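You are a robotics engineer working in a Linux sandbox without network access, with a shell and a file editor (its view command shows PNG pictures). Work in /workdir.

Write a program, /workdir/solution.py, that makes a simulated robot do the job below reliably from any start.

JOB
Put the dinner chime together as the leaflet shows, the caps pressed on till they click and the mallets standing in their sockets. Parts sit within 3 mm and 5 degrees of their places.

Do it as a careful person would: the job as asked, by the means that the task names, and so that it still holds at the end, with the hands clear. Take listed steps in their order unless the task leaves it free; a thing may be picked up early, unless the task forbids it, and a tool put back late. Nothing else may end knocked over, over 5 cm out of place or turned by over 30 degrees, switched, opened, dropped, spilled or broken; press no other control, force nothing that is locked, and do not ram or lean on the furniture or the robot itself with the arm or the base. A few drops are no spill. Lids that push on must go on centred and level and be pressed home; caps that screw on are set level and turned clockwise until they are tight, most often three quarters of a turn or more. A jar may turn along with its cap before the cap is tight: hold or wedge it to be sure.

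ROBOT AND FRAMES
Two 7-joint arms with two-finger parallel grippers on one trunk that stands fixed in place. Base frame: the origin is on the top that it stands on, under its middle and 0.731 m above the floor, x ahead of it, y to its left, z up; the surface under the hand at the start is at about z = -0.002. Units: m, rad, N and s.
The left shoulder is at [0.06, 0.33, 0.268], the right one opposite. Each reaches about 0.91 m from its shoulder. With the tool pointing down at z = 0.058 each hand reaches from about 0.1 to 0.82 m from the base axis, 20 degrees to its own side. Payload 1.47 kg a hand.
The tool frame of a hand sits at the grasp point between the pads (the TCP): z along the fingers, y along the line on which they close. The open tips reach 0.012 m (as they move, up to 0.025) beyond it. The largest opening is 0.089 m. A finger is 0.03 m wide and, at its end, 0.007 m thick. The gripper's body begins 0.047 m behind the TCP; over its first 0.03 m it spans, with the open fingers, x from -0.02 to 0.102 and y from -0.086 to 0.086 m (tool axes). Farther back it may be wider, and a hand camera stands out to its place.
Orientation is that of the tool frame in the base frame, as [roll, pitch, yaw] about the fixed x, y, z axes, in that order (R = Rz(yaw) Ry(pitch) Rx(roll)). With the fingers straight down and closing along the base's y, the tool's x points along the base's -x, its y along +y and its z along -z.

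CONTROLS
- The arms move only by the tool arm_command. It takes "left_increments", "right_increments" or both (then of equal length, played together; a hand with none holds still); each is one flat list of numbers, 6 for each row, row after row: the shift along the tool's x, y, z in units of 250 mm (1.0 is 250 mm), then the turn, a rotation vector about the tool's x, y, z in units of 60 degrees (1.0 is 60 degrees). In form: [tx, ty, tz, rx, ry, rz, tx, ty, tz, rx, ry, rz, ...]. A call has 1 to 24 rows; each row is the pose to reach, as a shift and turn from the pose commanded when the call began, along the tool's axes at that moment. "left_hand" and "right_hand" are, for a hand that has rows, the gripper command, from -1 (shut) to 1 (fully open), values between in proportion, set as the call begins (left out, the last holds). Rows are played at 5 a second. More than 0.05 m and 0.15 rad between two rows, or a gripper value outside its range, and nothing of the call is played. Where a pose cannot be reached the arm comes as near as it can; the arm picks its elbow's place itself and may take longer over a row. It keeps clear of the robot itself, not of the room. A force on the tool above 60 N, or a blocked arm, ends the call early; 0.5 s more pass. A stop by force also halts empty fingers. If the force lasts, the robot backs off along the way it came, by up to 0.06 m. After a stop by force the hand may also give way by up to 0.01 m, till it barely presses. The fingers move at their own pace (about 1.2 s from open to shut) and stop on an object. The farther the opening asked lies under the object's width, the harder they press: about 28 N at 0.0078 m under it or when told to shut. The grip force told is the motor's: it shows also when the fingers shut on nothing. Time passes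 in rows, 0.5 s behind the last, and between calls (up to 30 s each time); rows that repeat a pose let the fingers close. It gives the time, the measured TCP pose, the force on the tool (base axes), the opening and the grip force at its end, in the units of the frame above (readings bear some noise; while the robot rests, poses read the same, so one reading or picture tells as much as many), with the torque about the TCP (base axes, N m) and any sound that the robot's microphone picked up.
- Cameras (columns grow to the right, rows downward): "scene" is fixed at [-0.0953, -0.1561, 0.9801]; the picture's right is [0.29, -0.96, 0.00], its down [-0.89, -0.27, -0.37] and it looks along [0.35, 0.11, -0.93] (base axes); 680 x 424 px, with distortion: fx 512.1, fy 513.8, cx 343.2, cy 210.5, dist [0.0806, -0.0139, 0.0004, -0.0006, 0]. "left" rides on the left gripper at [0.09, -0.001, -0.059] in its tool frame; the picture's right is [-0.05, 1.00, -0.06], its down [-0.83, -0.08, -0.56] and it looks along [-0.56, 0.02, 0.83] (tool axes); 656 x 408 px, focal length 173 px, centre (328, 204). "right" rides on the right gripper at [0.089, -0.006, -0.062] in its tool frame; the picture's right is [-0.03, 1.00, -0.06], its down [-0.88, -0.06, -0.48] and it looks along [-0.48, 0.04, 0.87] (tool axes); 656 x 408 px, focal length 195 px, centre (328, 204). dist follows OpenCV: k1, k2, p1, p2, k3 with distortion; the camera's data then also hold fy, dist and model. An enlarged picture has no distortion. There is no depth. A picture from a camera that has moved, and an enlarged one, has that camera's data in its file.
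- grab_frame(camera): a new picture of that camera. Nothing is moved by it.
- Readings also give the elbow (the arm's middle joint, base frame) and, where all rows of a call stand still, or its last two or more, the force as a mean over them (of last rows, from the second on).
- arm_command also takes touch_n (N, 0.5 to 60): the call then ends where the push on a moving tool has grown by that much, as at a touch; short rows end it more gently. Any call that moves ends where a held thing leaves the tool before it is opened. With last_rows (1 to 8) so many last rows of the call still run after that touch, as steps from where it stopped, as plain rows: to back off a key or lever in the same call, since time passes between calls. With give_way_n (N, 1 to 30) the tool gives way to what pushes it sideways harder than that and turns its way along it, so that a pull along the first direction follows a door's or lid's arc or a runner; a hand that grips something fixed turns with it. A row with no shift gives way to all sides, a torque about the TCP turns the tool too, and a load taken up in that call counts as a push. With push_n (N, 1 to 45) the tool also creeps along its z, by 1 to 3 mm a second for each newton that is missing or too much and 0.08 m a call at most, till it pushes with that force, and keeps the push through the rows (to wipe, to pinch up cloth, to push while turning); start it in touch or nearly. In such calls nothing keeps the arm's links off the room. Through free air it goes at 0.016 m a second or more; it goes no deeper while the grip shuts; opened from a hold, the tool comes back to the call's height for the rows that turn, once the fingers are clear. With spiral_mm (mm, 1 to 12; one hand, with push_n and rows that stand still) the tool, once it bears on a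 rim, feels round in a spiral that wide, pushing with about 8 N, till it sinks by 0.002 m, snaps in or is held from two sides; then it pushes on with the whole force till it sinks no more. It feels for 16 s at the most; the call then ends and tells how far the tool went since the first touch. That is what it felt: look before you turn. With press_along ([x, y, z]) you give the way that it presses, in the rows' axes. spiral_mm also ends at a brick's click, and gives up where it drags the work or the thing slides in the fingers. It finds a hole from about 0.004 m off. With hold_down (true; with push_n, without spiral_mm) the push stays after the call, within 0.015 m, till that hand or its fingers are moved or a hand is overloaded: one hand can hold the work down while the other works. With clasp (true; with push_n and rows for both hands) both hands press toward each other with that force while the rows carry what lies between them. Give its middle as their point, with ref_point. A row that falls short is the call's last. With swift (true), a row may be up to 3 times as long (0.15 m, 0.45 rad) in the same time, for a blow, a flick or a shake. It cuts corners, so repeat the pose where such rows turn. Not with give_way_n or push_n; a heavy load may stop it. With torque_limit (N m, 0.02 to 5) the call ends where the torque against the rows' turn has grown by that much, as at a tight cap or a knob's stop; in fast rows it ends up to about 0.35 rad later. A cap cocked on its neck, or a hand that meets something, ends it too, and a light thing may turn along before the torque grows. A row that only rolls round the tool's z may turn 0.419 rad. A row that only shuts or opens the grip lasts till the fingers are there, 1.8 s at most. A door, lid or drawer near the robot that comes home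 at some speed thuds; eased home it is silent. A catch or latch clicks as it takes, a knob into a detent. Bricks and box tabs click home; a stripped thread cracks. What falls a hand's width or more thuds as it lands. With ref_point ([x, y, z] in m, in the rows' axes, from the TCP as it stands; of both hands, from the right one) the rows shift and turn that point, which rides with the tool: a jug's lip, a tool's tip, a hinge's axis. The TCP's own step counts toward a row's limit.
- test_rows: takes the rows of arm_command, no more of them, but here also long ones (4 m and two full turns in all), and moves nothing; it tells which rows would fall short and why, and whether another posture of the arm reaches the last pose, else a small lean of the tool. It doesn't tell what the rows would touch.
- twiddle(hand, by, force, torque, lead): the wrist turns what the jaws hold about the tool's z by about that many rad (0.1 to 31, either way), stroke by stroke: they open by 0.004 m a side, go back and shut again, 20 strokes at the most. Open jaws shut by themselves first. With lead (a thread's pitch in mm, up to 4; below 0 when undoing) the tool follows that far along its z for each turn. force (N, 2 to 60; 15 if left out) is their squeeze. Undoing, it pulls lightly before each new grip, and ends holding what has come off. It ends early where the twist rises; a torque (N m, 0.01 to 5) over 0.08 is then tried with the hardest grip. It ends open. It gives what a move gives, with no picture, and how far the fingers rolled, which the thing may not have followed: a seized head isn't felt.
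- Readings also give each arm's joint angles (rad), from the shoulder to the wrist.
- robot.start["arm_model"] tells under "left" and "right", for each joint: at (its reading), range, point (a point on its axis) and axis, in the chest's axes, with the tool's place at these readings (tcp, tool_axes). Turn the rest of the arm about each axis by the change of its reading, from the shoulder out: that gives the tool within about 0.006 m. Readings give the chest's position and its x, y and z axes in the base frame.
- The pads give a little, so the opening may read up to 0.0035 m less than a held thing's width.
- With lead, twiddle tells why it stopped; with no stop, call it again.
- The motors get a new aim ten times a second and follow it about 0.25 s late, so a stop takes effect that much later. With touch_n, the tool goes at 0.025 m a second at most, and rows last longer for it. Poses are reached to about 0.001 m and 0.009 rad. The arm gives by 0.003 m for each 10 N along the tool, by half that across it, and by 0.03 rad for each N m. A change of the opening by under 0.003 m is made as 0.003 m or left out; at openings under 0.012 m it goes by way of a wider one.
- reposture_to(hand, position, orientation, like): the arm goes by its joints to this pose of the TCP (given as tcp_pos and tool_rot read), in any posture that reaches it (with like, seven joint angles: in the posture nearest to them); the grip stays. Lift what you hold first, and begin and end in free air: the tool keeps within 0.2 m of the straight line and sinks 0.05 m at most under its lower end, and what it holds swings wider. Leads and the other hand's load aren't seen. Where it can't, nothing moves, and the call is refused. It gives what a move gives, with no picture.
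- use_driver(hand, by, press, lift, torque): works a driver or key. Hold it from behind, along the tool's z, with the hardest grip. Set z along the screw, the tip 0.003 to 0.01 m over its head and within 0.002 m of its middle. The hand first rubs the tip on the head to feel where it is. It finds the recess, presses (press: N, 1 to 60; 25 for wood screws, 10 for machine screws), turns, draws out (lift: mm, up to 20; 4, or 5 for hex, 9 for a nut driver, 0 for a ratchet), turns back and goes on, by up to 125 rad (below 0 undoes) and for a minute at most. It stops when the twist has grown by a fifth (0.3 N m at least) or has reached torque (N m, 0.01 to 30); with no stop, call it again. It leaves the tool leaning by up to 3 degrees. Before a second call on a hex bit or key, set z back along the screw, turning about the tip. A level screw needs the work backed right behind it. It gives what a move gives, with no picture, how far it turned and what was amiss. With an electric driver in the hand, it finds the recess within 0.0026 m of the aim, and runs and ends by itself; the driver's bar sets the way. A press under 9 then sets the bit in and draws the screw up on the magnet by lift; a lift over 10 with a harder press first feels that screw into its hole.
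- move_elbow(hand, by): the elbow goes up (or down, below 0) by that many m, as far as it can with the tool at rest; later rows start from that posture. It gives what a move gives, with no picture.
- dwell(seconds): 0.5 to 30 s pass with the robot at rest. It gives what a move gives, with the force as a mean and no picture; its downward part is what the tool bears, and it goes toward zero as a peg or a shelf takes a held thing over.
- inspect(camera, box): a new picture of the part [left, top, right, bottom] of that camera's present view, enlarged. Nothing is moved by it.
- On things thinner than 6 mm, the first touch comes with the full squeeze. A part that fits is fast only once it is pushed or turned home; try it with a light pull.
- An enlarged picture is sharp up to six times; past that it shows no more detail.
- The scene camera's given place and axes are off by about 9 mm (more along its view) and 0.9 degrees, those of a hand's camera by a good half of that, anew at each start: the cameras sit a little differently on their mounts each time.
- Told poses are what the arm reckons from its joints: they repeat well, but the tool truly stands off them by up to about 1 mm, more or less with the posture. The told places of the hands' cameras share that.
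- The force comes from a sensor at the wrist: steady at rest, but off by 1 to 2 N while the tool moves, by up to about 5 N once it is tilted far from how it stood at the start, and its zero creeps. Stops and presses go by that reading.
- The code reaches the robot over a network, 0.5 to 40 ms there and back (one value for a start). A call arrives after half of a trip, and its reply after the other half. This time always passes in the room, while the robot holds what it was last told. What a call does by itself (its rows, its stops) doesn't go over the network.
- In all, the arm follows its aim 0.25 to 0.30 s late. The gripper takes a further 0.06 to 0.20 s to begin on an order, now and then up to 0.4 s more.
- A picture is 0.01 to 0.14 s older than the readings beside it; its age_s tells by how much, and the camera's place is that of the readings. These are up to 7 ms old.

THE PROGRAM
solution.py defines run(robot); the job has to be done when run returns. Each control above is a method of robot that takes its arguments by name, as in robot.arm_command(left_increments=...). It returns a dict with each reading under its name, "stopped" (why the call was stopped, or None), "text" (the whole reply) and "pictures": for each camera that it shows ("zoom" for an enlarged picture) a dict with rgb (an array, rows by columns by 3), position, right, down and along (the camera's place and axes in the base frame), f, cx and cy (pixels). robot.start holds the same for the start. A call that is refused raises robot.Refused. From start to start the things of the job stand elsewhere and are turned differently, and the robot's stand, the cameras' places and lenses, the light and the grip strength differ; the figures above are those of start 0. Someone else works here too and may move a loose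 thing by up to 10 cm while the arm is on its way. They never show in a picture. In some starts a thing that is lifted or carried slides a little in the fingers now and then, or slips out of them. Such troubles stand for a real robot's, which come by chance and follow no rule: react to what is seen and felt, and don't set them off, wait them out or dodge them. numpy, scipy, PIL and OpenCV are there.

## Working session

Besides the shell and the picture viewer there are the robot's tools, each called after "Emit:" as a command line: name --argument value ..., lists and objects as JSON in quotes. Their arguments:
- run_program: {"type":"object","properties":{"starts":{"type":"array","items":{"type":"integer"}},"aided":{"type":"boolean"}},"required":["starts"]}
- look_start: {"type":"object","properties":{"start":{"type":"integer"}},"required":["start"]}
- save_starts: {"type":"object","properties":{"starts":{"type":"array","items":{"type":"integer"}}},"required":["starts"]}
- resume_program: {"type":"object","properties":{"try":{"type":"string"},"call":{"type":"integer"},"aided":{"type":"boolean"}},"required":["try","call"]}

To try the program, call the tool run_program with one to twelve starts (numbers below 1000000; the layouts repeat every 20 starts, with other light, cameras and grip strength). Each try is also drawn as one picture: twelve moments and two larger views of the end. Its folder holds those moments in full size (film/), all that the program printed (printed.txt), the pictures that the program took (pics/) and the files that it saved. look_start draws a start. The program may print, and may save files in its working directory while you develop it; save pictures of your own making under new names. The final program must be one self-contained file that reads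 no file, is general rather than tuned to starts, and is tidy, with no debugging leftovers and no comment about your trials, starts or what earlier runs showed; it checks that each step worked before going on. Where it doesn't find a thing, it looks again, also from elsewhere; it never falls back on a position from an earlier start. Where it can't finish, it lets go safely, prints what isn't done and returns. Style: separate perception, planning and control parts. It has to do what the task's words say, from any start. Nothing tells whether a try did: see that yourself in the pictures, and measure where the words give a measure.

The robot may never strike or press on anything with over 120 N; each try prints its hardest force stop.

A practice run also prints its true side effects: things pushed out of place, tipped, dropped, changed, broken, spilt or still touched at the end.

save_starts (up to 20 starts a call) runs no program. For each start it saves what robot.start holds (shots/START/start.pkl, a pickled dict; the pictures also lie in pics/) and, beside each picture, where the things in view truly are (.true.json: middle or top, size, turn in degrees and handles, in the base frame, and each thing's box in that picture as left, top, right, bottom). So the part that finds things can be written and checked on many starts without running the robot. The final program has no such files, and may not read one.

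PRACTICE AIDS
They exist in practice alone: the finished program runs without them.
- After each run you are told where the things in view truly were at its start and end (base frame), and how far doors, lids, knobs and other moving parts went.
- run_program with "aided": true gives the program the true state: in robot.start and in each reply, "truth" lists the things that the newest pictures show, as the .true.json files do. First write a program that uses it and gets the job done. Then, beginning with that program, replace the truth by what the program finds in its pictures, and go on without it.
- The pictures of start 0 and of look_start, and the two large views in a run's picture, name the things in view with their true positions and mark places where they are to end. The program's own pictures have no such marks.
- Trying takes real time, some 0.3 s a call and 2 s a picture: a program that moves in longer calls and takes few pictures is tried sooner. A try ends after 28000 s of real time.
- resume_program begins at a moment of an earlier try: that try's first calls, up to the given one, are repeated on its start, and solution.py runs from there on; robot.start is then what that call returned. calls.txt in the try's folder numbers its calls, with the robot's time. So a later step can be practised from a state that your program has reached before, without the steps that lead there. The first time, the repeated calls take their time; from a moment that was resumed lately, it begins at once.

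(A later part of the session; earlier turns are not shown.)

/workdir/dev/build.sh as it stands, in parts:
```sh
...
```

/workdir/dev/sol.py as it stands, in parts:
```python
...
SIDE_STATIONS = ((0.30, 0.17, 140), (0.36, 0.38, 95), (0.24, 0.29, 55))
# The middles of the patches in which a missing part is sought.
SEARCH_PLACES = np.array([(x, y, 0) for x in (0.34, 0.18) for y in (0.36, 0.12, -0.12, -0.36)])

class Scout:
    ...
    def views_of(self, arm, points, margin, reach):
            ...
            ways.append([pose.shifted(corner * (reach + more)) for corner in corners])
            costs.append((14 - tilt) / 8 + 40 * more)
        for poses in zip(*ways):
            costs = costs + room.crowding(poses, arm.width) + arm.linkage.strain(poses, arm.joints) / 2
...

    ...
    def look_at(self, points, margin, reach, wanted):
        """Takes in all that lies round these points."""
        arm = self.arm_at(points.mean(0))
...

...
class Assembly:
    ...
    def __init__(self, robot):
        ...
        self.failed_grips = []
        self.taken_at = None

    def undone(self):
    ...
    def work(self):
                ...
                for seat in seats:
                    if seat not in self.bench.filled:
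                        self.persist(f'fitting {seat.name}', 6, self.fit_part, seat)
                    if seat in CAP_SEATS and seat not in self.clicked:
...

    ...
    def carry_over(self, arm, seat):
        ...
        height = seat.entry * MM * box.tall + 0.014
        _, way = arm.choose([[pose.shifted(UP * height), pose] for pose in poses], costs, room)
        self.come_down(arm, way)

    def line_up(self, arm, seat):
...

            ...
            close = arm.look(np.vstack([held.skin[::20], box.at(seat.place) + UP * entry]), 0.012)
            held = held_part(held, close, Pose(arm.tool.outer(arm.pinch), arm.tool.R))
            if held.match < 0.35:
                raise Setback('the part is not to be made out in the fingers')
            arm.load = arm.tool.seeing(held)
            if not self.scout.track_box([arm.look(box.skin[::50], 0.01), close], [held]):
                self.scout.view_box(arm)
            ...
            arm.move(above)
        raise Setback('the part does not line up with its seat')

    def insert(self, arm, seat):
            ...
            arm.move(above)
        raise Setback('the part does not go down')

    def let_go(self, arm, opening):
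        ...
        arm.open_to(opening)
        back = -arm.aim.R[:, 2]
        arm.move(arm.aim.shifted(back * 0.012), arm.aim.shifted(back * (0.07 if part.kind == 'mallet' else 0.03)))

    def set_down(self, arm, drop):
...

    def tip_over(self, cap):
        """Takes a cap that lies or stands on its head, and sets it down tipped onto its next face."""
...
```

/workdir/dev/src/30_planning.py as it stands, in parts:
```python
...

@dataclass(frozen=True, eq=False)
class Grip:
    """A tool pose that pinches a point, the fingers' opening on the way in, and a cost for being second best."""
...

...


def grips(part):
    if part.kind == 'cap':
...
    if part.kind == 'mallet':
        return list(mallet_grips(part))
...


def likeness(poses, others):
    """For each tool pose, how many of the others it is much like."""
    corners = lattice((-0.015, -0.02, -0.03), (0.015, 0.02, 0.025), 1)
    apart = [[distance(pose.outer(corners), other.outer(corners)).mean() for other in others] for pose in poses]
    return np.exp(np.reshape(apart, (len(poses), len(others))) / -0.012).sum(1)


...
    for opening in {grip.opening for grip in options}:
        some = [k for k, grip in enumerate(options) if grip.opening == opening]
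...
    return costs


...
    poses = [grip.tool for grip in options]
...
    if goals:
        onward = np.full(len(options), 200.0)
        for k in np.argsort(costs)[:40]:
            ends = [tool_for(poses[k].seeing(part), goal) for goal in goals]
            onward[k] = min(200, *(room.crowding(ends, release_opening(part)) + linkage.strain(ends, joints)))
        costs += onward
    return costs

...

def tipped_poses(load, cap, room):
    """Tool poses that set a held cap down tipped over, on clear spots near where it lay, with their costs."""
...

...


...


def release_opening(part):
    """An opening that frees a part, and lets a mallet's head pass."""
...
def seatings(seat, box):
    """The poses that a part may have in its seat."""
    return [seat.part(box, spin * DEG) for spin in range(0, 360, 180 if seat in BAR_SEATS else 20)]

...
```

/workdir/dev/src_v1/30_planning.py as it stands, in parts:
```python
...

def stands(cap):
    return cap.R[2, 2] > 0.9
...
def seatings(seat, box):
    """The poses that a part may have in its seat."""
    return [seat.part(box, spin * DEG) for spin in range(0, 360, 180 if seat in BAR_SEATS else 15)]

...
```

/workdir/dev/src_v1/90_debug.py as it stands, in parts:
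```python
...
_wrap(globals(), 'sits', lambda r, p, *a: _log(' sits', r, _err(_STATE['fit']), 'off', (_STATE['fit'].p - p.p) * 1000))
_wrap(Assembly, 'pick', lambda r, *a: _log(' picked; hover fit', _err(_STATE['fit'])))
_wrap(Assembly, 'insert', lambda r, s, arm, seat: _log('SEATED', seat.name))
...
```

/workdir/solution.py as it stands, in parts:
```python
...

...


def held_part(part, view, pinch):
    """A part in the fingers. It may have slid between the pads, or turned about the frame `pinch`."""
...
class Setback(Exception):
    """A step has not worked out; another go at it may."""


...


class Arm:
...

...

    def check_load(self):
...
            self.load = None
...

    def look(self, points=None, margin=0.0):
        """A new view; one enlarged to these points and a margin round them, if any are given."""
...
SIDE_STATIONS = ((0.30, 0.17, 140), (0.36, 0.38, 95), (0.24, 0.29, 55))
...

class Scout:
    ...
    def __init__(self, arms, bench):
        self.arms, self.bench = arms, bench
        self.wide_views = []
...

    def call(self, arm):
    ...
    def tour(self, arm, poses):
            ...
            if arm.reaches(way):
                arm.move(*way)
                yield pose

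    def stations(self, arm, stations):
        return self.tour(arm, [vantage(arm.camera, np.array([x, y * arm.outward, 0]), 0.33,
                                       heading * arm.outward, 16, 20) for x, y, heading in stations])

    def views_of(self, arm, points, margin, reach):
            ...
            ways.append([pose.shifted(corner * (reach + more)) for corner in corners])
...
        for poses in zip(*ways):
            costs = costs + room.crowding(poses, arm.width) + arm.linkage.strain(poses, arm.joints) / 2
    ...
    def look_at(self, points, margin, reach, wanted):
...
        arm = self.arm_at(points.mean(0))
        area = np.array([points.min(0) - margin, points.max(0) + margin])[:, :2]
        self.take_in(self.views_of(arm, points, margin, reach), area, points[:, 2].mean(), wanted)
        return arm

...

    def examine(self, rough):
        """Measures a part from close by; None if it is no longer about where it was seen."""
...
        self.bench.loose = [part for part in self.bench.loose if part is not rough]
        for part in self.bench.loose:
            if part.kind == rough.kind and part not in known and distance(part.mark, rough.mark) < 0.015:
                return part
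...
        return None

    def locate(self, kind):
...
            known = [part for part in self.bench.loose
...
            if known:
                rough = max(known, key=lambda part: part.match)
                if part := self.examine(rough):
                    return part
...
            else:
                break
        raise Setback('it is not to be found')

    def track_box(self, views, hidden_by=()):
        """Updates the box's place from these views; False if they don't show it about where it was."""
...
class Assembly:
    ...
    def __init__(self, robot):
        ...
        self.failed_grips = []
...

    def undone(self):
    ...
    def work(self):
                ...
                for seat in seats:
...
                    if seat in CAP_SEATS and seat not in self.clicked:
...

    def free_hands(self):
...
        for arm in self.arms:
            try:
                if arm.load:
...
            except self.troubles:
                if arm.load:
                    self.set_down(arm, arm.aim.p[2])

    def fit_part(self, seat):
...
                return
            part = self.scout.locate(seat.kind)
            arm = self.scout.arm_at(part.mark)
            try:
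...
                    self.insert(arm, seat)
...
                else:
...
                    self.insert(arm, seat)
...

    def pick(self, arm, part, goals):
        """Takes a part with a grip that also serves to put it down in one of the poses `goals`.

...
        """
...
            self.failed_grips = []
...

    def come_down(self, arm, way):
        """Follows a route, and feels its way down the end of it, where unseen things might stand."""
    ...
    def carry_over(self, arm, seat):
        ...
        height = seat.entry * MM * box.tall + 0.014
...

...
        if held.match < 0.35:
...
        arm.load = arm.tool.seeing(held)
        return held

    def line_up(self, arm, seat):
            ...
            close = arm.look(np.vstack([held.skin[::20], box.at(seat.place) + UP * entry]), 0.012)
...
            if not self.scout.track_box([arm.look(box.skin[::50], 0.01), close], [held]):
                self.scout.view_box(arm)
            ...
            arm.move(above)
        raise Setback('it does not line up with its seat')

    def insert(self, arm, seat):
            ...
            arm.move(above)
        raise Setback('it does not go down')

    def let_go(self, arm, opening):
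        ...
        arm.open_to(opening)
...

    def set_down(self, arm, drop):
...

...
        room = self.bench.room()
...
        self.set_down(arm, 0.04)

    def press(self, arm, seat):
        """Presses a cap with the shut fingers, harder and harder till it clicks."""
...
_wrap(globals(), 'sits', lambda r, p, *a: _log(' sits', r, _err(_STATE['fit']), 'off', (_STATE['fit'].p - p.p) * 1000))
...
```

```bash
cd /workdir/dev && cat > e20.py <<'EOF'
from ed import *
sub('''    """A step has not worked out; another go at it may."""
''','''    """A step has not worked out; another go at it may."""


class Slip(Setback):
    """A part has left the fingers."""
''')
block('''    def check_load(self):''','''    def look(self''','''    def holds(self, part):
        return abs(self.width - part.girth + 1 * MM) < 3 * MM

    def check_load(self):
        if self.load and not self.holds(self.load):
            self.load = None
            raise Slip('it has slipped out of the fingers')

''')
sub('''SEARCH_PLACES = np.array([(x, y, 0) for x in (0.34, 0.18) for y in (0.36, 0.12, -0.12, -0.36)])''',
    '''SEARCH_PLACES = np.array([(x, y, 0) for y in (0.36, 0.12, -0.12, -0.36) for x in (0.36, 0.2)])''')
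sub('''# The middles of the patches in which a missing part is sought.''','''# The middles of the patches in which a missing part is sought, from the left to the right.''')
sub('''        self.wide_views = []
        self.lost_at = None
''','''        self.wide_views = []
        self.fruitless_headings = []
''')
sub('''            costs.append((14 - tilt) / 8 + 40 * more)
''','''            tried = sum(abs(wrapped(heading * DEG - other)) < 30 * DEG for other in self.fruitless_headings[-2:])
            costs.append((14 - tilt) / 8 + 40 * more + 3 * tried)
''')
block('''    def examine(self, rough):''','''    def track_box(self''','''    def look_round(self, place, wanted):
        """Takes in the patch of the bench under this place."""
        self.look_at(np.append(place[:2], self.bench.table + 0.025) + 0.19 * compass(8), 0, 0.31, wanted)

    def examine(self, rough):
        """Measures a part from close by; None if it is no longer about where it was seen."""
        known = list(self.bench.loose)
        arm = self.look_at(rough.skin[::20], 0.03, 0.2, rough.kind)
        self.bench.loose = [part for part in self.bench.loose if part is not rough]
        for part in self.bench.loose:
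            if part.kind == rough.kind and part not in known and distance(part.mark, rough.mark) < 0.015:
                return part
        self.fruitless_headings.append(bearing(-arm.aim.R[:, 0]))
        return None

    def locate(self, kind):
        """A loose part of this kind, freshly measured. If none is where it was seen, it is sought ever farther."""
        unsearched, refuted = list(SEARCH_PLACES), []
        while len(refuted) < 8:
            known = [part for part in self.bench.loose
                     if part.kind == kind and all(distance(part.mark, place) > 0.01 for place in refuted)]
            if known:
                rough = max(known, key=lambda part: part.match)
                if part := self.examine(rough):
                    return part
                refuted.append(rough.mark)
                self.look_round(rough.mark, kind)
            elif unsearched:
                self.look_round(unsearched.pop(0 if kind in BAR_LENGTH else -1), kind)
            else:
                break
        raise Setback('it is not to be found')

''')
sub('''        """Takes in all that lies round these points."""''','''        """Takes in all that lies round these points; gives the arm that has looked."""''')
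sub('''area, points[:, 2].mean(), wanted)
''','''area, points[:, 2].mean(), wanted)
        return arm
''')

# planning
block('''def stands(cap):''','''@dataclass(frozen=True, eq=False)
class Nudge''','''def right_way_up(part):
    """Whether a part lies so that one grip can take it to its seat."""
    return part.kind == 'mallet' or part.R[2, 2] > (0.9 if part.kind == 'cap' else 0)


def grips(part):
    if part.kind == 'cap':
        return list(cap_grips(part) if right_way_up(part) else tipping_grips(part))
    if part.kind == 'mallet':
        return list(mallet_grips(part))
    return list(bar_grips(part if right_way_up(part) else part.overturned()))


def likeness(poses, others):
    """For each tool pose, how many of the others it is much like."""
    corners = lattice((-0.015, -0.02, -0.03), (0.015, 0.02, 0.025), 1)
    apart = [[distance(pose.outer(corners), other.outer(corners)).mean() for other in others] for pose in poses]
    return np.exp(np.reshape(apart, (len(poses), len(others))) / -0.012).sum(1)


def tightness(options, room, failed):
    """For each grip, a cost that grows as the hand comes nearer to things, and to tool poses that have failed."""
    costs = 20 * likeness([grip.tool for grip in options], failed)
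    for opening in {grip.opening for grip in options}:
        some = [k for k, grip in enumerate(options) if grip.opening == opening]
        costs[some] += room.crowding([options[k].tool for k in some], opening)
    return costs


def grip_costs(options, tight, part, goals, room, linkage, joints):
    """What each grip costs in all, with putting the part down in the best of the poses `goals`."""
    poses = [grip.tool for grip in options]
    costs = tight + [grip.cost for grip in options] + linkage.strain(poses, joints)
    if goals:
        onward = np.full(len(options), 200.0)
        for k in np.argsort(costs)[:40]:
            ends = [tool_for(poses[k].seeing(part), goal) for goal in goals]
            onward[k] = min(200, *(room.crowding(ends, release_opening(part)) + linkage.strain(ends, joints)))
        costs += onward
    return costs


''')
s=open('src/30_planning.py').read()
a=s.rindex('def likeness('); b=s.index('def tipped_poses(')
open('src/30_planning.py','w').write(s[:a]+s[b:])
sub('''def release_opening(part):''','''def offering_poses(outward):
    """Tool poses in which a hand holds its load out to the other one, clear of the bench."""
    return [Pose(np.array([x, 0, z]), pointing(90 * DEG * outward, 90 * DEG))
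            for z, x in product((0.25, 0.3, 0.2), (0.3, 0.26, 0.34))]


def taking_over(bar, held_at):
    """The best grip from the spotted side on a bar that the other hand holds at this point."""
    level = replace(bar, p=np.zeros(3), R=np.eye(3))
    free = [grip for grip in bar_grips(level) if abs(grip.point[0] - bar.inner(held_at)[0]) > 2 * PAD_HALF + 9 * MM
            and bar.carrying(grip.tool).R[2, 0] > 0]
    grip = min(free, key=lambda grip: grip.cost)
    return replace(grip, tool=bar.carrying(grip.tool), point=bar.outer(grip.point))


def release_opening(part):''')

sub('''        self.taken_at = None
''','''        self.taken_from = None
''')
block('''    def free_hands(self):''','''    def come_down(self''','''    def free_hands(self):
        """Puts what a hand still holds back where it was taken, or else down where it is."""
        for arm in self.arms:
            try:
                if arm.load:
                    self.put_down(arm, [tool_for(arm.load, self.taken_from)], [0])
            except self.troubles:
                if arm.load:
                    self.set_down(arm, arm.aim.p[2])

    def fit_part(self, seat):
        """Finds a part, gets it free and the right way up, and puts it into its seat."""
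        for _ in range(10):
            if seat in self.bench.filled:
                return
            part = self.scout.locate(seat.kind)
            arm = self.scout.arm_at(part.mark)
            try:
                if not self.pick(arm, part, seatings(seat, self.bench.box) * int(right_way_up(part))):
                    self.nudge(arm, part)
                elif right_way_up(part):
                    self.insert(arm, seat)
                elif part.kind == 'cap':
                    self.put_down(arm, *tipped_poses(arm.load, part, self.bench.room()))
                else:
                    arm = self.hand_over(arm)
                    self.insert(arm, seat)
            except Slip as slip:
                print(f'While fitting {seat.name}: {slip}.')
                self.scout.look_round(arm.tool.p, seat.kind)
        raise Setback('it does not get into its seat')

    def pick(self, arm, part, goals):
        """Takes a part with a grip that also serves to put it down in one of the poses `goals`.

        False, with nothing moved, if the fingers have no room for that.
        """
        room, options = self.bench.room(taking=part), grips(part)
        tight = tightness(options, room, self.failed_grips)
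        if tight.min() > 130 - 60 * len(self.failed_grips):
            self.failed_grips = []
            return False
        costs = grip_costs(options, tight, part, goals, room, arm.linkage, arm.joints)
        index, way = arm.choose([[grip.tool.shifted(UP * 0.04), grip.tool] for grip in options], costs, room)
        grip = options[index]
        arm.open_to(grip.opening)
        self.failed_grips.append(grip.tool)
        self.come_down(arm, way)
        if not still_there(part, arm.look(part.skin[::20], 0.015)):
            self.failed_grips.pop()
            raise Setback('it is no longer where it was seen')
        self.close_on(arm, part, grip)
        self.failed_grips, self.taken_from = [], part
        self.bench.loose.remove(part)
        arm.play([arm.aim.shifted(UP * rise * MM) for rise in (4, 12, 25)])
        arm.check_load()
        return True

    def close_on(self, arm, part, grip):
        """Feels its way straight into a grip and shuts the fingers; backs out if that fails."""
        start = arm.aim
        arm.feel(grip.tool.p - start.p, 4)
        if (grip.tool.p - arm.tool.p) @ unit(grip.tool.p - start.p) < 2 * MM:
            arm.open_to(0)
            if arm.holds(part):
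                arm.load = settled_in_grip(part, grip.point, arm.tool)
                arm.pinch = arm.tool.inner(grip.point) * (1, 0, 1)
                return
            arm.open_to(grip.opening)
        arm.move(start)
        raise Setback('the fingers did not get round it')

    def nudge(self, arm, part):
        """Shifts a part with the shut fingers, to where they have room to grip it."""
        room = self.bench.room(taking=part)
        options, costs = nudges(part, self.bench.box, room)
        if not options:
            raise Setback('it is hemmed in')
        costs = costs + arm.linkage.strain([nudge.tool for nudge in options], arm.joints)
        ways = [[nudge.tool.shifted(UP * 0.025), nudge.tool, nudge.tool.shifted(nudge.shift)] for nudge in options]
        arm.open_to(0)
        index, way = arm.choose(ways, costs, self.bench.room())
        nudge = options[index]
        self.come_down(arm, way)
        touched = arm.feel(-UP * (0.03 if nudge.pressing else 0.025), 3)
        if touched:
            arm.play([arm.aim.shifted(UP * (-2 if nudge.pressing else 2) * MM)])
        start = arm.aim
        arm.feel(nudge.shift, 7 if nudge.pressing else 3)
        self.bench.loose[self.bench.loose.index(part)] = replace(part.shifted(arm.aim.p - start.p), match=2.0)
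        arm.play([arm.aim.shifted(UP * 0.025)])

    def hand_over(self, giver):
        """Turns a bar over by passing it to the other hand; gives that hand's arm."""
        taker, = (arm for arm in self.arms if arm is not giver)
        room, poses = self.bench.room(), offering_poses(giver.outward)
        costs = room.crowding(poses, giver.width) + np.arange(len(poses))
        giver.move(*giver.choose([[pose] for pose in poses], costs, room)[1])
        bar = self.measure_load(giver, giver.look(giver.tool.outer(giver.load.skin[::20]), 0.012))
        grip = taking_over(bar, giver.tool.outer(giver.pinch))
        taker.open_to(grip.opening)
        taker.move(*taker.choose([[grip.tool.shifted(-0.12 * grip.tool.R[:, 2]), grip.tool]], [0], room)[1])
        taker.move(grip.tool.shifted(-0.03 * grip.tool.R[:, 2]))
        self.close_on(taker, bar, grip)
        self.taken_from = self.taken_from.overturned()
        self.let_go(giver, grip.opening)
        giver.move(giver.aim.shifted(-0.08 * giver.aim.R[:, 2]))
        return self.scout.call(taker)

''')
sub('''        _, way = arm.choose([[pose.shifted(UP * height), pose] for pose in poses], costs, room)
        self.come_down(arm, way)
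''','''        ways = [[pose.shifted(UP * height), pose, *retreat(pose, arm.load)] for pose in poses]
        costs = costs + arm.linkage.strain([way[-1] for way in ways], arm.joints) / 2
        self.come_down(arm, arm.choose(ways, costs, room)[1])

    def measure_load(self, arm, view):
        """Tells anew from this view how the load sits in the fingers, and gives it in the base frame."""
        held = held_part(arm.tool.carrying(arm.load), view, Pose(arm.tool.outer(arm.pinch), arm.tool.R))
        if held.match < 0.35:
            raise Setback('it is not to be made out in the fingers')
        arm.load = arm.tool.seeing(held)
        return held
''')
sub('''            held = held_part(held, close, Pose(arm.tool.outer(arm.pinch), arm.tool.R))
            if held.match < 0.35:
                raise Setback('the part is not to be made out in the fingers')
            arm.load = arm.tool.seeing(held)
''','''            held = self.measure_load(arm, close)
''')
sub("'the part does not line up with its seat'","'it does not line up with its seat'")
sub("'the part does not go down'","'it does not go down'")
sub('''        back = -arm.aim.R[:, 2]
        arm.move(arm.aim.shifted(back * 0.012), arm.aim.shifted(back * (0.07 if part.kind == 'mallet' else 0.03)))
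''','''        arm.move(*retreat(arm.aim, part))
''')
block('''    def tip_over(self, cap):''','''    def press(self''','''    def put_down(self, arm, poses, costs):
        """Leaves the load as a loose part, in the best of these tool poses."""
        room = self.bench.room()
        costs = costs + room.crowding(poses, release_opening(arm.load)) + arm.linkage.strain(poses, arm.joints)
        self.come_down(arm, arm.choose([[pose.shifted(UP * 0.025), pose] for pose in poses], costs, room)[1])
        self.set_down(arm, 0.04)

''')
sub('''        arm.move(*way)
        arm.open_to(0)
        above, unloaded''','''        arm.move(*way)
        arm.open_to(0)
        if not self.scout.track_box([arm.look(self.bench.box.skin[::50], 0.01)]):
            self.scout.view_box(arm)
            raise Setback('the box is no longer where it was seen')
        arm.move(way[-1].shifted(seat.part(self.bench.box).p - cap.p))
        above, unloaded''')
sub('''def held_part(part, view, pinch):''','''def still_there(part, view):
    seen = fit(part, [view], (2 * MM, 2 * MM, 0, 0, 0, 2 * DEG, 0, 0))
    return seen.match > 0.55 and distance(seen.mark, part.mark) < 2.5 * MM


def held_part(part, view, pinch):''')
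sub('''range(0, 360, 180 if seat in BAR_SEATS else 15)]''','''range(0, 360, 180 if seat in BAR_SEATS else 20)]''')
sub('''                    if seat not in self.bench.filled:
                        self.persist(f'fitting {seat.name}', 6, self.fit_part, seat)''','''                    self.persist(f'fitting {seat.name}', 8, self.fit_part, seat)''')
sub('''_wrap(Assembly, 'pick', lambda r, *a: _log(' picked; hover fit', _err(_STATE['fit'])))''',
'''_wrap(Assembly, 'pick', lambda r, *a: _log(' picked', r))
_wrap(globals(), 'still_there', lambda r, *a: _log(' hover', r, _err(_STATE['fit'])))
_wrap(globals(), 'tightness', lambda r, *a: _log(f' tight {r.min():.1f}'))
_wrap(Assembly, 'nudge', lambda r, *a: _log('NUDGED'))
_wrap(Assembly, 'hand_over', lambda r, *a: _log('HANDED'))
_wrap(Assembly, 'set_down', lambda r, *a: _log('SET DOWN'))
_wrap(Scout, 'look_round', lambda r, s, place, kind: _log('ROUND', place * 1000, [_err(p) for p in s.bench.loose if p.kind == kind]))
_wrap(Arm, 'raise_elbow', lambda r, s: _log('  elbow', s.side, s.elbow * 1000))''')
EOF
python e20.py && ./build.sh && cat rep.py resume.py && python -m pyflakes ../solution.py 2>&1 | head
```

```text
2025 ../solution.py
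import sys,glob,re
for r in sorted(glob.glob(f'/workdir/runs/{sys.argv[1]}'),key=lambda r:int(r.split('start')[-1])):
    L=[re.sub(' +',' ',l).strip() for l in open(r+'/log.txt')]
    print('==',r.split('/')[-1],L[-1].split('PRINT')[-1])
    for l in L:
        m=re.search(r' m(\d\.\d\d) ',l); m=float(m[1]) if m else 1
        e=re.search(r'err\[(.*?)\]',l); e=max(abs(float(x)) for x in e[1].split()) if e else 0
        c=re.search(r'cost([\d.]+) rank(\d+)',l)
        mv=re.search(r'moved \[(.*?)\] \[(.*?)\]',l); mv=max(abs(float(x)) for x in (mv[1]+' '+mv[2]).split()) if mv else 0
        if 'seek' in l or 'clock' in l or 'put together' in l: continue
        if ' survey' in l: show=e>5
        else: show=m<0.6 or e>2.0 or mv>2.5 or 'PRINT' in l or 'REFUSED' in l or ('reply' in l and 'snap' not in l) or 'None' in l and 'reply' not in l and 'tilt' not in l or c and (float(c[1])>30 or int(c[2])>0) or ' False ' in l and 'feel' not in l
        if show: print(re.sub(r' q\[.*','',l)[:170])
"""resume.py RUN CALL [extra.py]: builds a dev solution.py that takes over the state of an earlier try"""
import sys,re,pickle,base64,zlib,glob,numpy as np
run,call=sys.argv[1],int(sys.argv[2])
d=pickle.load(open(f'/workdir/runs/{run}/dump.pkl','rb')); st=pickle.load(open('/workdir/shots/0/start.pkl','rb'))
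if 'call' in d['views'][0]: e=[e for e in d['views'] if e['call']<=call][-1]
else: e=d['views'][[int(m[2]) for l in open(f'/workdir/runs/{run}/log.txt') if (m:=re.search(r' c(\d+) v(\d+)',l)) and int(m[1])<=call][-1]]
filled=[l.split('SEATED ')[1].strip() for l in open(f'/workdir/runs/{run}/log.txt') if 'SEATED' in l and int(re.search(r' c(\d+) ',l)[1])<=call]
S=dict(cams=d['cams'],clutter=d['clutter'].astype(np.float16),wood=d['wood'],box=e['box'],filled=sorted(set(e['filled']+filled)),loose=e.get('loose',[]),arm_model=st['arm_model'])
blob=base64.b85encode(zlib.compress(pickle.dumps(S))).decode()
src=''.join(open(f).read() for f in sorted(glob.glob('/workdir/dev/src/*.py')))
src+=f'''
import base64, zlib
_S = pickle.loads(zlib.decompress(base64.b85decode({blob!r})))
_STATE['calls'] = {call}
def _bearings(self):
    b = self.bench
    b.box, b.clutter, b.woodwork, b.loose = Part(**_S['box']), _S['clutter'].astype(float), _S['wood'].astype(float), [Part(**p) for p in _S['loose']]
    b.filled = [s for s in BAR_SEATS + CAP_SEATS + MALLET_SEATS if s.name in _S['filled']]
    _JOB[0].clicked = [s for s in b.filled if s in CAP_SEATS]
    for a in self.arms: a.camera.error, a.camera.white = _S['cams'][a.side]['error'], _S['cams'][a.side]['white']
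    Arm.unwind = _unwind
_unwind = Arm.unwind; Arm.unwind = lambda s: None; Scout.get_bearings = _bearings
_run2 = run
def run(robot):
    pics = {{k: dict(position=c['mount'][0], right=c['mount'][1][:, 0], down=c['mount'][1][:, 1], along=c['mount'][1][:, 2], f=c['f'], rgb=np.zeros((408, 656, 3))) for k, c in _S['cams'].items()}}
    r = robot.dwell(seconds=0.5); _STATE['calls'] += 1
    for k, p in pics.items():
        R = Rotation.from_euler('xyz', r[k + '_tool_rot']).as_matrix()
        for n in ('position', 'right', 'down', 'along'): p[n] = R @ p[n]
        p['position'] = p['position'] + r[k + '_tcp_pos']
    robot.start = dict(r, pictures=pics, arm_model=_S['arm_model'])
    _run2(robot)
'''
if len(sys.argv)>3: src+=open(sys.argv[3]).read()
open('/workdir/solution.py','w').write(src); compile(src,'s','exec'); print(len(src),S['filled'])
python3.13: No module named pyflakes
```

Emit:
run_program --starts '[1,2,4,5]' --aided true

```text
start 1: the program ran to its end; ended at 1082 s after 870 calls; force stops 0; side effects: none; picture: runs/017_start1/film.png
truly, at the start (base frame, m): chime box middle [0.258, 0.034, 0.036], turned -173.0 degrees; red spot tone bar middle [0.367, 0.414, 0.016], turned -92.0 degrees; yellow spot tone bar middle [0.384, 0.304, 0.016], turned -87.0 degrees; green spot tone bar middle [0.373, 0.348, 0.016], turned -88.0 degrees; blue spot tone bar middle [0.391, 0.238, 0.016], turned -102.0 degrees; chime mallet middle [0.388, -0.276, 0.018], turned -90.0 degrees; chime mallet middle [0.388, -0.33, 0.018], turned -90.0 degrees; bar cap middle [0.204, -0.286, 0.006], turned -104.0 degrees; bar cap middle [0.278, -0.142, 0.006], turned -109.0 degrees; bar cap middle [0.341, -0.162, 0.006], turned 74.0 degrees; bar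 cap middle [0.454, -0.237, 0.012], turned 97.0 degrees; mallet tray middle [0.396, -0.277, 0.008], turned -91.0 degrees; leaflet middle [0.65, 0.017, 0.149], turned -91.0 degrees; bar tray middle [0.382, 0.33, 0.005], turned -87.0 degrees; yellow t-shirt middle [0.516, -0.538, 0.036], its own corners (two of the hem, then the upper outer ends) [[0.515, -0.454, 0.004], [0.521, -0.531, 0.004], [0.41, -0.586, 0.003], [0.601, -0.483, 0.003]], the middle of its top edge [0.488, -0.626, 0.007], 21% lying open; clothes basket middle [0.507, -0.534, 0.039], turned 178.0 degrees
truly, at the end (base frame, m): chime box middle [0.258, 0.034, 0.036], turned -173.0 degrees; red spot tone bar middle [0.346, 0.046, 0.056], turned -173.0 degrees; yellow spot tone bar middle [0.295, 0.039, 0.056], turned -173.0 degrees; green spot tone bar middle [0.245, 0.032, 0.056], turned -173.0 degrees; blue spot tone bar middle [0.194, 0.024, 0.056], turned -173.0 degrees; chime mallet middle [0.403, -0.271, 0.018], turned -92.0 degrees; chime mallet middle [0.401, -0.326, 0.018], turned -92.0 degrees; bar cap middle [0.204, -0.286, 0.006], turned -104.0 degrees; bar cap middle [0.278, -0.142, 0.006], turned -109.0 degrees; bar cap middle [0.341, -0.162, 0.006], turned 74.0 degrees; bar cap middle [0.461, -0.228, 0.012], turned 113.0 degrees; bar tray middle [0.382, 0.33, 0.005], turned -87.0 degrees; mallet tray middle [0.411, -0.272, 0.008], turned -92.0 degrees; yellow t-shirt middle [0.516, -0.538, 0.036], its own corners (two of the hem, then the upper outer ends) [[0.515, -0.454, 0.004], [0.521, -0.531, 0.004], [0.41, -0.586, 0.003], [0.601, -0.483, 0.003]], the middle of its top edge [0.488, -0.626, 0.007], 21% lying open; clothes basket middle [0.507, -0.534, 0.039], turned 178.0 degrees
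While fitting the cap of the red bar: it does not line up with its seat.
While fitting the cap of the red bar: it does not line up with its seat.
While fitting the cap of the red bar: it does not line up with its seat.
While fitting the cap of the red bar: it does not line up with its seat.
While fitting the cap of the red bar: it does not line up with its seat.
While fitting the cap of the red bar: it does not line up with its seat.
While fitting the cap of the red bar: it does not line up with its seat.
While fitting the cap of the red bar: it does not line up with its seat.
Stopping: fitting the cap of the red bar has failed 8 times.
Not done: the cap of the red bar is not in its place; the cap of the yellow bar is not in its place; the cap of the green bar is not in its place; the cap of the blue bar is not in its place; the first mallet is not in its place; the second mallet is not in its place.
clock 1082 calls 870 views 294 cpu 50

start 2: the program ran to its end; ended at 1166 s after 888 calls; force stops 0; side effects: chime cap4 was dropped, not set down; picture: runs/017_start2/film.png
truly, at the start (base frame, m): chime box middle [0.338, 0.044, 0.026], turned -84.0 degrees; red spot tone bar middle [0.304, 0.413, 0.009], turned -80.0 degrees; yellow spot tone bar middle [0.338, 0.351, 0.009], turned 90.0 degrees; green spot tone bar middle [0.322, 0.304, 0.009], turned -88.0 degrees; blue spot tone bar middle [0.324, 0.256, 0.009], turned 99.0 degrees; chime mallet middle [0.352, -0.219, 0.011], turned -81.0 degrees; chime mallet middle [0.359, -0.27, 0.011], turned -81.0 degrees; bar cap middle [0.198, -0.088, 0.0], turned -15.0 degrees; bar cap middle [0.314, -0.169, 0.006], turned 74.0 degrees; bar cap middle [0.329, -0.106, 0.0], turned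 61.0 degrees; bar cap middle [0.429, -0.166, 0.006], turned 14.0 degrees; leaflet middle [0.557, 0.107, 0.117], turned -88.0 degrees; mallet tray middle [0.358, -0.219, 0.002], turned -81.0 degrees; bar tray middle [0.321, 0.329, -0.001], turned -88.0 degrees
truly, at the end (base frame, m): chime box middle [0.338, 0.044, 0.026], turned -84.0 degrees; red spot tone bar middle [0.33, 0.128, 0.045], turned 96.0 degrees; yellow spot tone bar middle [0.335, 0.079, 0.045], turned -84.0 degrees; green spot tone bar middle [0.339, 0.031, 0.045], turned -84.0 degrees; blue spot tone bar middle [0.345, -0.018, 0.045], turned 96.0 degrees; chime mallet middle [0.355, -0.216, 0.011], turned -82.0 degrees; chime mallet middle [0.362, -0.268, 0.011], turned -82.0 degrees; bar cap middle [0.174, 0.008, 0.0], turned -24.0 degrees; bar cap middle [0.311, -0.159, 0.006], turned 71.0 degrees; bar cap middle [0.329, -0.106, 0.0], turned 61.0 degrees; bar cap middle [0.389, 0.112, 0.043], turned -173.0 degrees; bar tray middle [0.321, 0.329, -0.001], turned -88.0 degrees; yellow t-shirt middle [0.486, -0.445, 0.026], its own corners (two of the hem, then the upper outer ends) [[0.479, -0.37, -0.003], [0.489, -0.438, -0.003], [0.395, -0.495, -0.003], [0.557, -0.39, -0.003]], the middle of its top edge [0.468, -0.525, 0.001], 20% lying open; clothes basket middle [0.477, -0.443, 0.029], turned -178.0 degrees; mallet tray middle [0.361, -0.216, 0.002], turned -82.0 degrees; leaflet middle [0.557, 0.107, 0.117], turned -88.0 degrees
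While fitting the cap of the red bar: it has slipped out of the fingers.
While fitting the cap of the red bar: it does not line up with its seat.
While fitting the cap of the red bar: it does not line up with its seat.
While fitting the cap of the red bar: it is no longer where it was seen.
While fitting the cap of the red bar: it does not line up with its seat.
While fitting the cap of the red bar: it does not line up with its seat.
While fitting the cap of the red bar: it does not line up with its seat.
While fitting the cap of the red bar: it does not line up with its seat.
While fitting the cap of the red bar: it does not line up with its seat.
Stopping: fitting the cap of the red bar has failed 8 times.
Not done: the cap of the red bar is not in its place; the cap of the yellow bar is not in its place; the cap of the green bar is not in its place; the cap of the blue bar is not in its place; the first mallet is not in its place; the second mallet is not in its place.
clock 1166 calls 888 views 301 cpu 61

start 4: the program ran to its end; ended at 1127 s after 871 calls; force stops 0; side effects: none; picture: runs/017_start4/film.png
truly, at the start (base frame, m): chime box middle [0.275, 0.001, 0.03], turned 9.0 degrees; red spot tone bar middle [0.32, 0.243, 0.017], turned 95.0 degrees; yellow spot tone bar middle [0.316, 0.291, 0.017], turned 93.0 degrees; green spot tone bar middle [0.313, 0.343, 0.017], turned 92.0 degrees; blue spot tone bar middle [0.326, 0.197, 0.017], turned -81.0 degrees; chime mallet middle [0.318, -0.256, 0.018], turned -91.0 degrees; chime mallet middle [0.317, -0.307, 0.018], turned -91.0 degrees; bar cap middle [0.203, -0.184, 0.007], turned 39.0 degrees; bar cap middle [0.205, -0.137, 0.007], turned -143.0 degrees; bar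 cap middle [0.245, -0.227, 0.012], turned -99.0 degrees; bar cap middle [0.405, -0.207, 0.012], turned -10.0 degrees; mallet tray middle [0.324, -0.257, 0.01], turned -91.0 degrees; yellow t-shirt middle [0.464, -0.457, 0.032], its own corners (two of the hem, then the upper outer ends) [[0.457, -0.384, 0.005], [0.466, -0.451, 0.005], [0.374, -0.506, 0.004], [0.533, -0.404, 0.004]], the middle of its top edge [0.445, -0.535, 0.008], 20% lying open; clothes basket middle [0.455, -0.455, 0.034], turned -178.0 degrees; leaflet middle [0.552, 0.008, 0.114], turned -88.0 degrees; bar tray middle [0.318, 0.267, 0.007], turned -85.0 degrees
truly, at the end (base frame, m): chime box middle [0.275, 0.002, 0.03], turned 9.0 degrees; red spot tone bar middle [0.195, -0.012, 0.046], turned -171.0 degrees; yellow spot tone bar middle [0.241, -0.004, 0.046], turned 9.0 degrees; green spot tone bar middle [0.288, 0.004, 0.046], turned 9.0 degrees; blue spot tone bar middle [0.336, 0.011, 0.046], turned 9.0 degrees; chime mallet middle [0.318, -0.256, 0.018], turned -91.0 degrees; chime mallet middle [0.317, -0.307, 0.018], turned -91.0 degrees; bar cap middle [0.2, -0.183, 0.007], turned 37.0 degrees; bar cap middle [0.205, -0.137, 0.007], turned -143.0 degrees; bar cap middle [0.245, -0.227, 0.012], turned -99.0 degrees; bar cap middle [0.405, -0.207, 0.012], turned -10.0 degrees; yellow t-shirt middle [0.464, -0.457, 0.032], its own corners (two of the hem, then the upper outer ends) [[0.457, -0.384, 0.005], [0.466, -0.451, 0.005], [0.374, -0.506, 0.004], [0.533, -0.404, 0.004]], the middle of its top edge [0.445, -0.535, 0.008], 20% lying open; clothes basket middle [0.455, -0.455, 0.034], turned -178.0 degrees; bar tray middle [0.318, 0.267, 0.007], turned -85.0 degrees; mallet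 tray middle [0.324, -0.257, 0.01], turned -91.0 degrees
While fitting the cap of the red bar: it does not line up with its seat.
While fitting the cap of the red bar: it does not line up with its seat.
While fitting the cap of the red bar: it does not line up with its seat.
While fitting the cap of the red bar: it does not line up with its seat.
While fitting the cap of the red bar: it does not line up with its seat.
While fitting the cap of the red bar: it does not line up with its seat.
While fitting the cap of the red bar: it does not line up with its seat.
While fitting the cap of the red bar: it does not line up with its seat.
Stopping: fitting the cap of the red bar has failed 8 times.
Not done: the cap of the red bar is not in its place; the cap of the yellow bar is not in its place; the cap of the green bar is not in its place; the cap of the blue bar is not in its place; the first mallet is not in its place; the second mallet is not in its place.
clock 1127 calls 871 views 294 cpu 51

start 5: the program ran to its end; ended at 1081 s after 897 calls; force stops 0; side effects: none; picture: runs/017_start5/film.png
truly, at the start (base frame, m): chime box middle [0.263, -0.069, 0.021], turned -88.0 degrees; red spot tone bar middle [0.285, 0.221, 0.006], turned 103.0 degrees; yellow spot tone bar middle [0.313, 0.169, 0.006], turned 103.0 degrees; green spot tone bar middle [0.295, 0.311, 0.006], turned 102.0 degrees; blue spot tone bar middle [0.276, 0.263, 0.006], turned 104.0 degrees; chime mallet middle [0.316, -0.285, 0.008], turned -86.0 degrees; chime mallet middle [0.319, -0.335, 0.008], turned -86.0 degrees; bar cap middle [0.243, -0.259, 0.003], turned -179.0 degrees; bar cap middle [0.185, -0.248, -0.003], turned 123.0 degrees; bar cap middle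 [0.335, -0.246, 0.003], turned -122.0 degrees; bar cap middle [0.373, -0.245, 0.003], turned -107.0 degrees; yellow t-shirt middle [0.464, -0.491, 0.023], its own corners (two of the hem, then the upper outer ends) [[0.454, -0.418, -0.005], [0.466, -0.485, -0.005], [0.375, -0.543, -0.005], [0.531, -0.436, -0.005]], the middle of its top edge [0.447, -0.571, -0.001], 20% lying open; clothes basket middle [0.455, -0.489, 0.028], turned -176.0 degrees; leaflet middle [0.54, -0.002, 0.107], turned -86.0 degrees; mallet tray middle [0.322, -0.285, 0.0], turned -86.0 degrees; bar tray middle [0.297, 0.24, -0.004], turned -77.0 degrees
truly, at the end (base frame, m): chime box middle [0.263, -0.068, 0.021], turned -88.0 degrees; red spot tone bar middle [0.26, 0.013, 0.038], turned 92.0 degrees; yellow spot tone bar middle [0.262, -0.034, 0.038], turned 92.0 degrees; green spot tone bar middle [0.263, -0.081, 0.038], turned 92.0 degrees; blue spot tone bar middle [0.265, -0.129, 0.038], turned 92.0 degrees; chime mallet middle [0.316, -0.285, 0.008], turned -86.0 degrees; chime mallet middle [0.319, -0.335, 0.008], turned -86.0 degrees; bar cap middle [0.243, -0.259, 0.003], turned -179.0 degrees; bar cap middle [0.307, 0.015, 0.051], turned -22.0 degrees; bar cap middle [0.335, -0.246, 0.003], turned -122.0 degrees; bar cap middle [0.373, -0.245, 0.003], turned -107.0 degrees; yellow t-shirt middle [0.464, -0.491, 0.023], its own corners (two of the hem, then the upper outer ends) [[0.454, -0.418, -0.005], [0.466, -0.485, -0.005], [0.375, -0.543, -0.005], [0.531, -0.436, -0.005]], the middle of its top edge [0.447, -0.571, -0.001], 20% lying open; mallet tray middle [0.322, -0.285, 0.0], turned -86.0 degrees; clothes basket middle [0.455, -0.489, 0.028], turned -176.0 degrees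; bar tray middle [0.297, 0.24, -0.004], turned -77.0 degrees
While fitting the blue bar: it has slipped out of the fingers.
While fitting the cap of the red bar: it does not line up with its seat.
While fitting the cap of the red bar: it does not line up with its seat.
While fitting the cap of the red bar: it does not line up with its seat.
While fitting the cap of the red bar: it does not line up with its seat.
While fitting the cap of the red bar: it does not line up with its seat.
While fitting the cap of the red bar: it does not line up with its seat.
While fitting the cap of the red bar: it does not line up with its seat.
While fitting the cap of the red bar: it does not line up with its seat.
Stopping: fitting the cap of the red bar has failed 8 times.
Not done: the cap of the red bar is not in its place; the cap of the yellow bar is not in its place; the cap of the green bar is not in its place; the cap of the blue bar is not in its place; the first mallet is not in its place; the second mallet is not in its place.
clock 1081 calls 897 views 303 cpu 56
```

```bash
cd /workdir/runs && grep -n "SEATED the blue bar" -A45 017_start4/log.txt | sed 's/  */ /g' | cut -c1-190
```

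```text
72: 269.0 c193 v58 SEATED the blue bar
73- 269.0 c194 v58 choose left cost1.8 rank0 [362.9 59.1 220.5] h80 tilt14 roll0 top221 q[ 0.3 0.1 0.5 2.4 -0.1 0.7 -0.5]
74- 272.9 c195 v58 elbow left [-98.8 420.8 503. ]
75- 276.1 c200 v61 track True box m0.95 at[275.3 1.5 38.1] err[ 0.3 -0.5 -0.2] tilt0.0/0 dyaw0.3
76- 276.1 c200 v61 sits True red m0.97 at[194.4 -11.3 49.6] err[-0.6 0.7 0.1] tilt0.2/0 dyaw0.2 off [ 0.3 0.4 -0.8]
77- 276.1 c200 v61 sits True yellow m0.98 at[241.1 -3.1 49.8] err[0.1 0.9 0.3] tilt0.3/0 dyaw0.3 off [ 0. 1. -0.5]
78- 276.1 c200 v61 sits True green m0.99 at[288.2 4.4 49.9] err[0.2 0.4 0.4] tilt0.3/0 dyaw-0.1 off [ 0.3 0.8 -0.4]
79- 276.1 c200 v61 sits True blue m0.96 at[335.5 11.5 50. ] err[-0.5 0.5 0.5] tilt0.2/0 dyaw0.1 off [ 0.6 0.3 -0.3]
80- 282.0 c203 v61 elbow left [-103.3 363. 515. ]
81- 282.0 c204 v61 choose right cost1.2 rank0 [ 258.5 -269.8 125.3] h-20 tilt14 roll0 top308 q[ 0.2 -0.8 -0.3 2.4 -0.2 1.5 -1.9]
82- 287.4 c206 v61 elbow right [ 30.9 -363. 561.9]
83- 290.6 c211 v64 examine cap m0.99 at[ 203.5 -183.8 6.5] err[ 0.5 0.2 -0.5] tilt0.1/0
84- 290.6 c211 v64 tight 0.0
85- 290.6 c212 v64 choose right cost5.1 rank0 [ 203.5 -183.8 28. ] h0 tilt0 roll0 top125 q[ 0.5 -0.7 -0.3 2.9 -0.1 1.1 -2.5]
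86- 300.0 c215 v64 feel False of-57.4 z68.4 w28.3 F[-0.2 -0.5 0.2]
87- 300.0 c216 v65 hover True cap m0.93 at[ 203.5 -183.9 6.5] err[ 0.5 0.1 -0.5] tilt0.1/0
88- 303.7 c217 v65 feel False of-40.0 z28.2 w28.3 F[-0.3 -0.2 0.2]
89- 307.0 c219 v65 picked True
90- 307.0 c220 v65 choose right cost1.7 rank0 [186.6 35.5 110.4] h-21 tilt-0 roll0 top102 q[ 1.5 -1. -1.1 3.1 -1.1 1. -1.7]
91- 311.0 c222 v66 held cap m0.92 at[187.3 35.5 81. ] err[ 0.3 -0.5 -0. ] tilt0.5/0 moved [-0.5 -0.1 0.1] [ 0.1 -0.6 0. ] w12.7/14.6
92- 311.0 c223 v67 track False box m0.95 at[275.3 1.5 38.1] err[ 0.3 -0.5 -0.2] tilt0.0/0 dyaw0.3
93- 311.0 c224 v67 choose right cost1.4 rank0 [ 246.3 -116.8 227.4] h-60 tilt14 roll0 top227 q[ 2.6 -0.3 -1.3 2.5 -0.4 0.7 -1.2]
94- 315.6 c225 v67 elbow right [ 180. -441.9 516. ]
95- 318.7 c230 v70 track True box m0.99 at[275.3 2. 38.1] err[ 0.3 -0. -0.2] tilt0.0/0 dyaw0.2
96- 318.7 c231 v70 choose right cost1.2 rank0 [186.6 35.9 110.5] h-61 tilt1 roll0 top227 q[ 1.6 -1.1 -0.8 2.7 -0.5 1.3 -0.8]
97- 324.6 c233 v70 feel False of-27.4 z101.5 w14.1 F[-0.2 -0.3 0.3]
98- 324.6 c234 v71 held cap m0.98 at[186. 36.7 80. ] err[ 0. -0.3 0. ] tilt0.6/1 moved [ 0.5 -0.2 -0.2] [-0. 0.6 -0. ] w14.1/14.6
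99- 324.6 c235 v72 track False box m0.99 at[275.3 2. 38.1] err[ 0.3 -0. -0.2] tilt0.0/0 dyaw0.2
100- 324.6 c236 v72 choose right cost1.0 rank0 [ 209.4 -100.1 227.4] h-80 tilt14 roll0 top227 q[ 2.1 -0.1 -0.9 2.5 -0.1 0.7 -0.7]
101- 329.0 c237 v72 elbow right [ 133. -476. 517.1]
102- 332.2 c242 v75 track True box m0.94 at[275.2 2.2 38.1] err[ 0.2 0.2 -0.2] tilt0.0/0 dyaw0.2
103- 332.2 c243 v75 choose right cost1.2 rank0 [186.6 36.1 110.2] h-81 tilt-0 roll0 top227 q[ 1.6 -1.1 -0.6 2.8 -0.4 1.1 -0.4]
104- 337.9 c245 v75 feel False of-27.6 z101.9 w14.4 F[-0.5 -0.1 0.2]
105- 337.9 c246 v76 held cap m0.98 at[186.7 35.9 80.4] err[-0.3 -0.1 0.4] tilt0.4/0 moved [-0.1 0. 0.1] [0.1 0.2 0. ] w14.4/14.6
106- 337.9 c247 v77 track False box m0.94 at[275.2 2.2 38.1] err[ 0.2 0.2 -0.2] tilt0.0/0 dyaw0.2
107- 337.9 c248 v77 choose right cost0.9 rank0 [209.3 -99.9 227.4] h-80 tilt14 roll0 top227 q[ 1.9 -0.1 -0.7 2.5 -0.1 0.7 -0.4]
108- 342.2 c249 v77 elbow right [ 120.1 -463.9 527. ]
109- 345.4 c254 v80 track True box m0.93 at[275.2 2. 38.1] err[ 0.2 0. -0.2] tilt0.0/0 dyaw0.2
110- 345.4 c255 v80 choose right cost1.2 rank0 [186.4 36.2 110.3] h-81 tilt-0 roll0 top228 q[ 1.5 -1. -0.6 2.8 -0.4 1.1 -0.5]
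111- 351.1 c257 v80 feel False of-27.3 z102.4 w14.4 F[-0.3 0. 0.1]
112- 351.1 c258 v81 held cap m0.93 at[186.1 36.1 80.8] err[ 0.1 0.1 -0.2] tilt0.2/0 moved [-0.1 0. 0.1] [-0. -0.1 0. ] w14.4/14.6
113- 351.1 c259 v82 track False box m0.93 at[275.2 2. 38.1] err[ 0.2 0. -0.2] tilt0.0/0 dyaw0.2
114- 351.1 c260 v82 choose right cost0.9 rank0 [ 209.3 -100.1 227.4] h-80 tilt14 roll0 top227 q[ 1.8 -0.1 -0.6 2.5 -0.1 0.7 -0.4]
115- 355.5 c261 v82 elbow right [ 111. -456.1 533.2]
116- 358.6 c266 v85 track True box m0.94 at[275.3 2.2 38.1] err[ 0.3 0.2 -0.2] tilt0.0/0 dyaw0.2
117- 358.6 c267 v85 choose right cost1.2 rank0 [186.5 36.5 110.3] h-81 tilt-0 roll0 top227 q[ 1.5 -1. -0.5 2.8 -0.3 1.1 -0.5]
```

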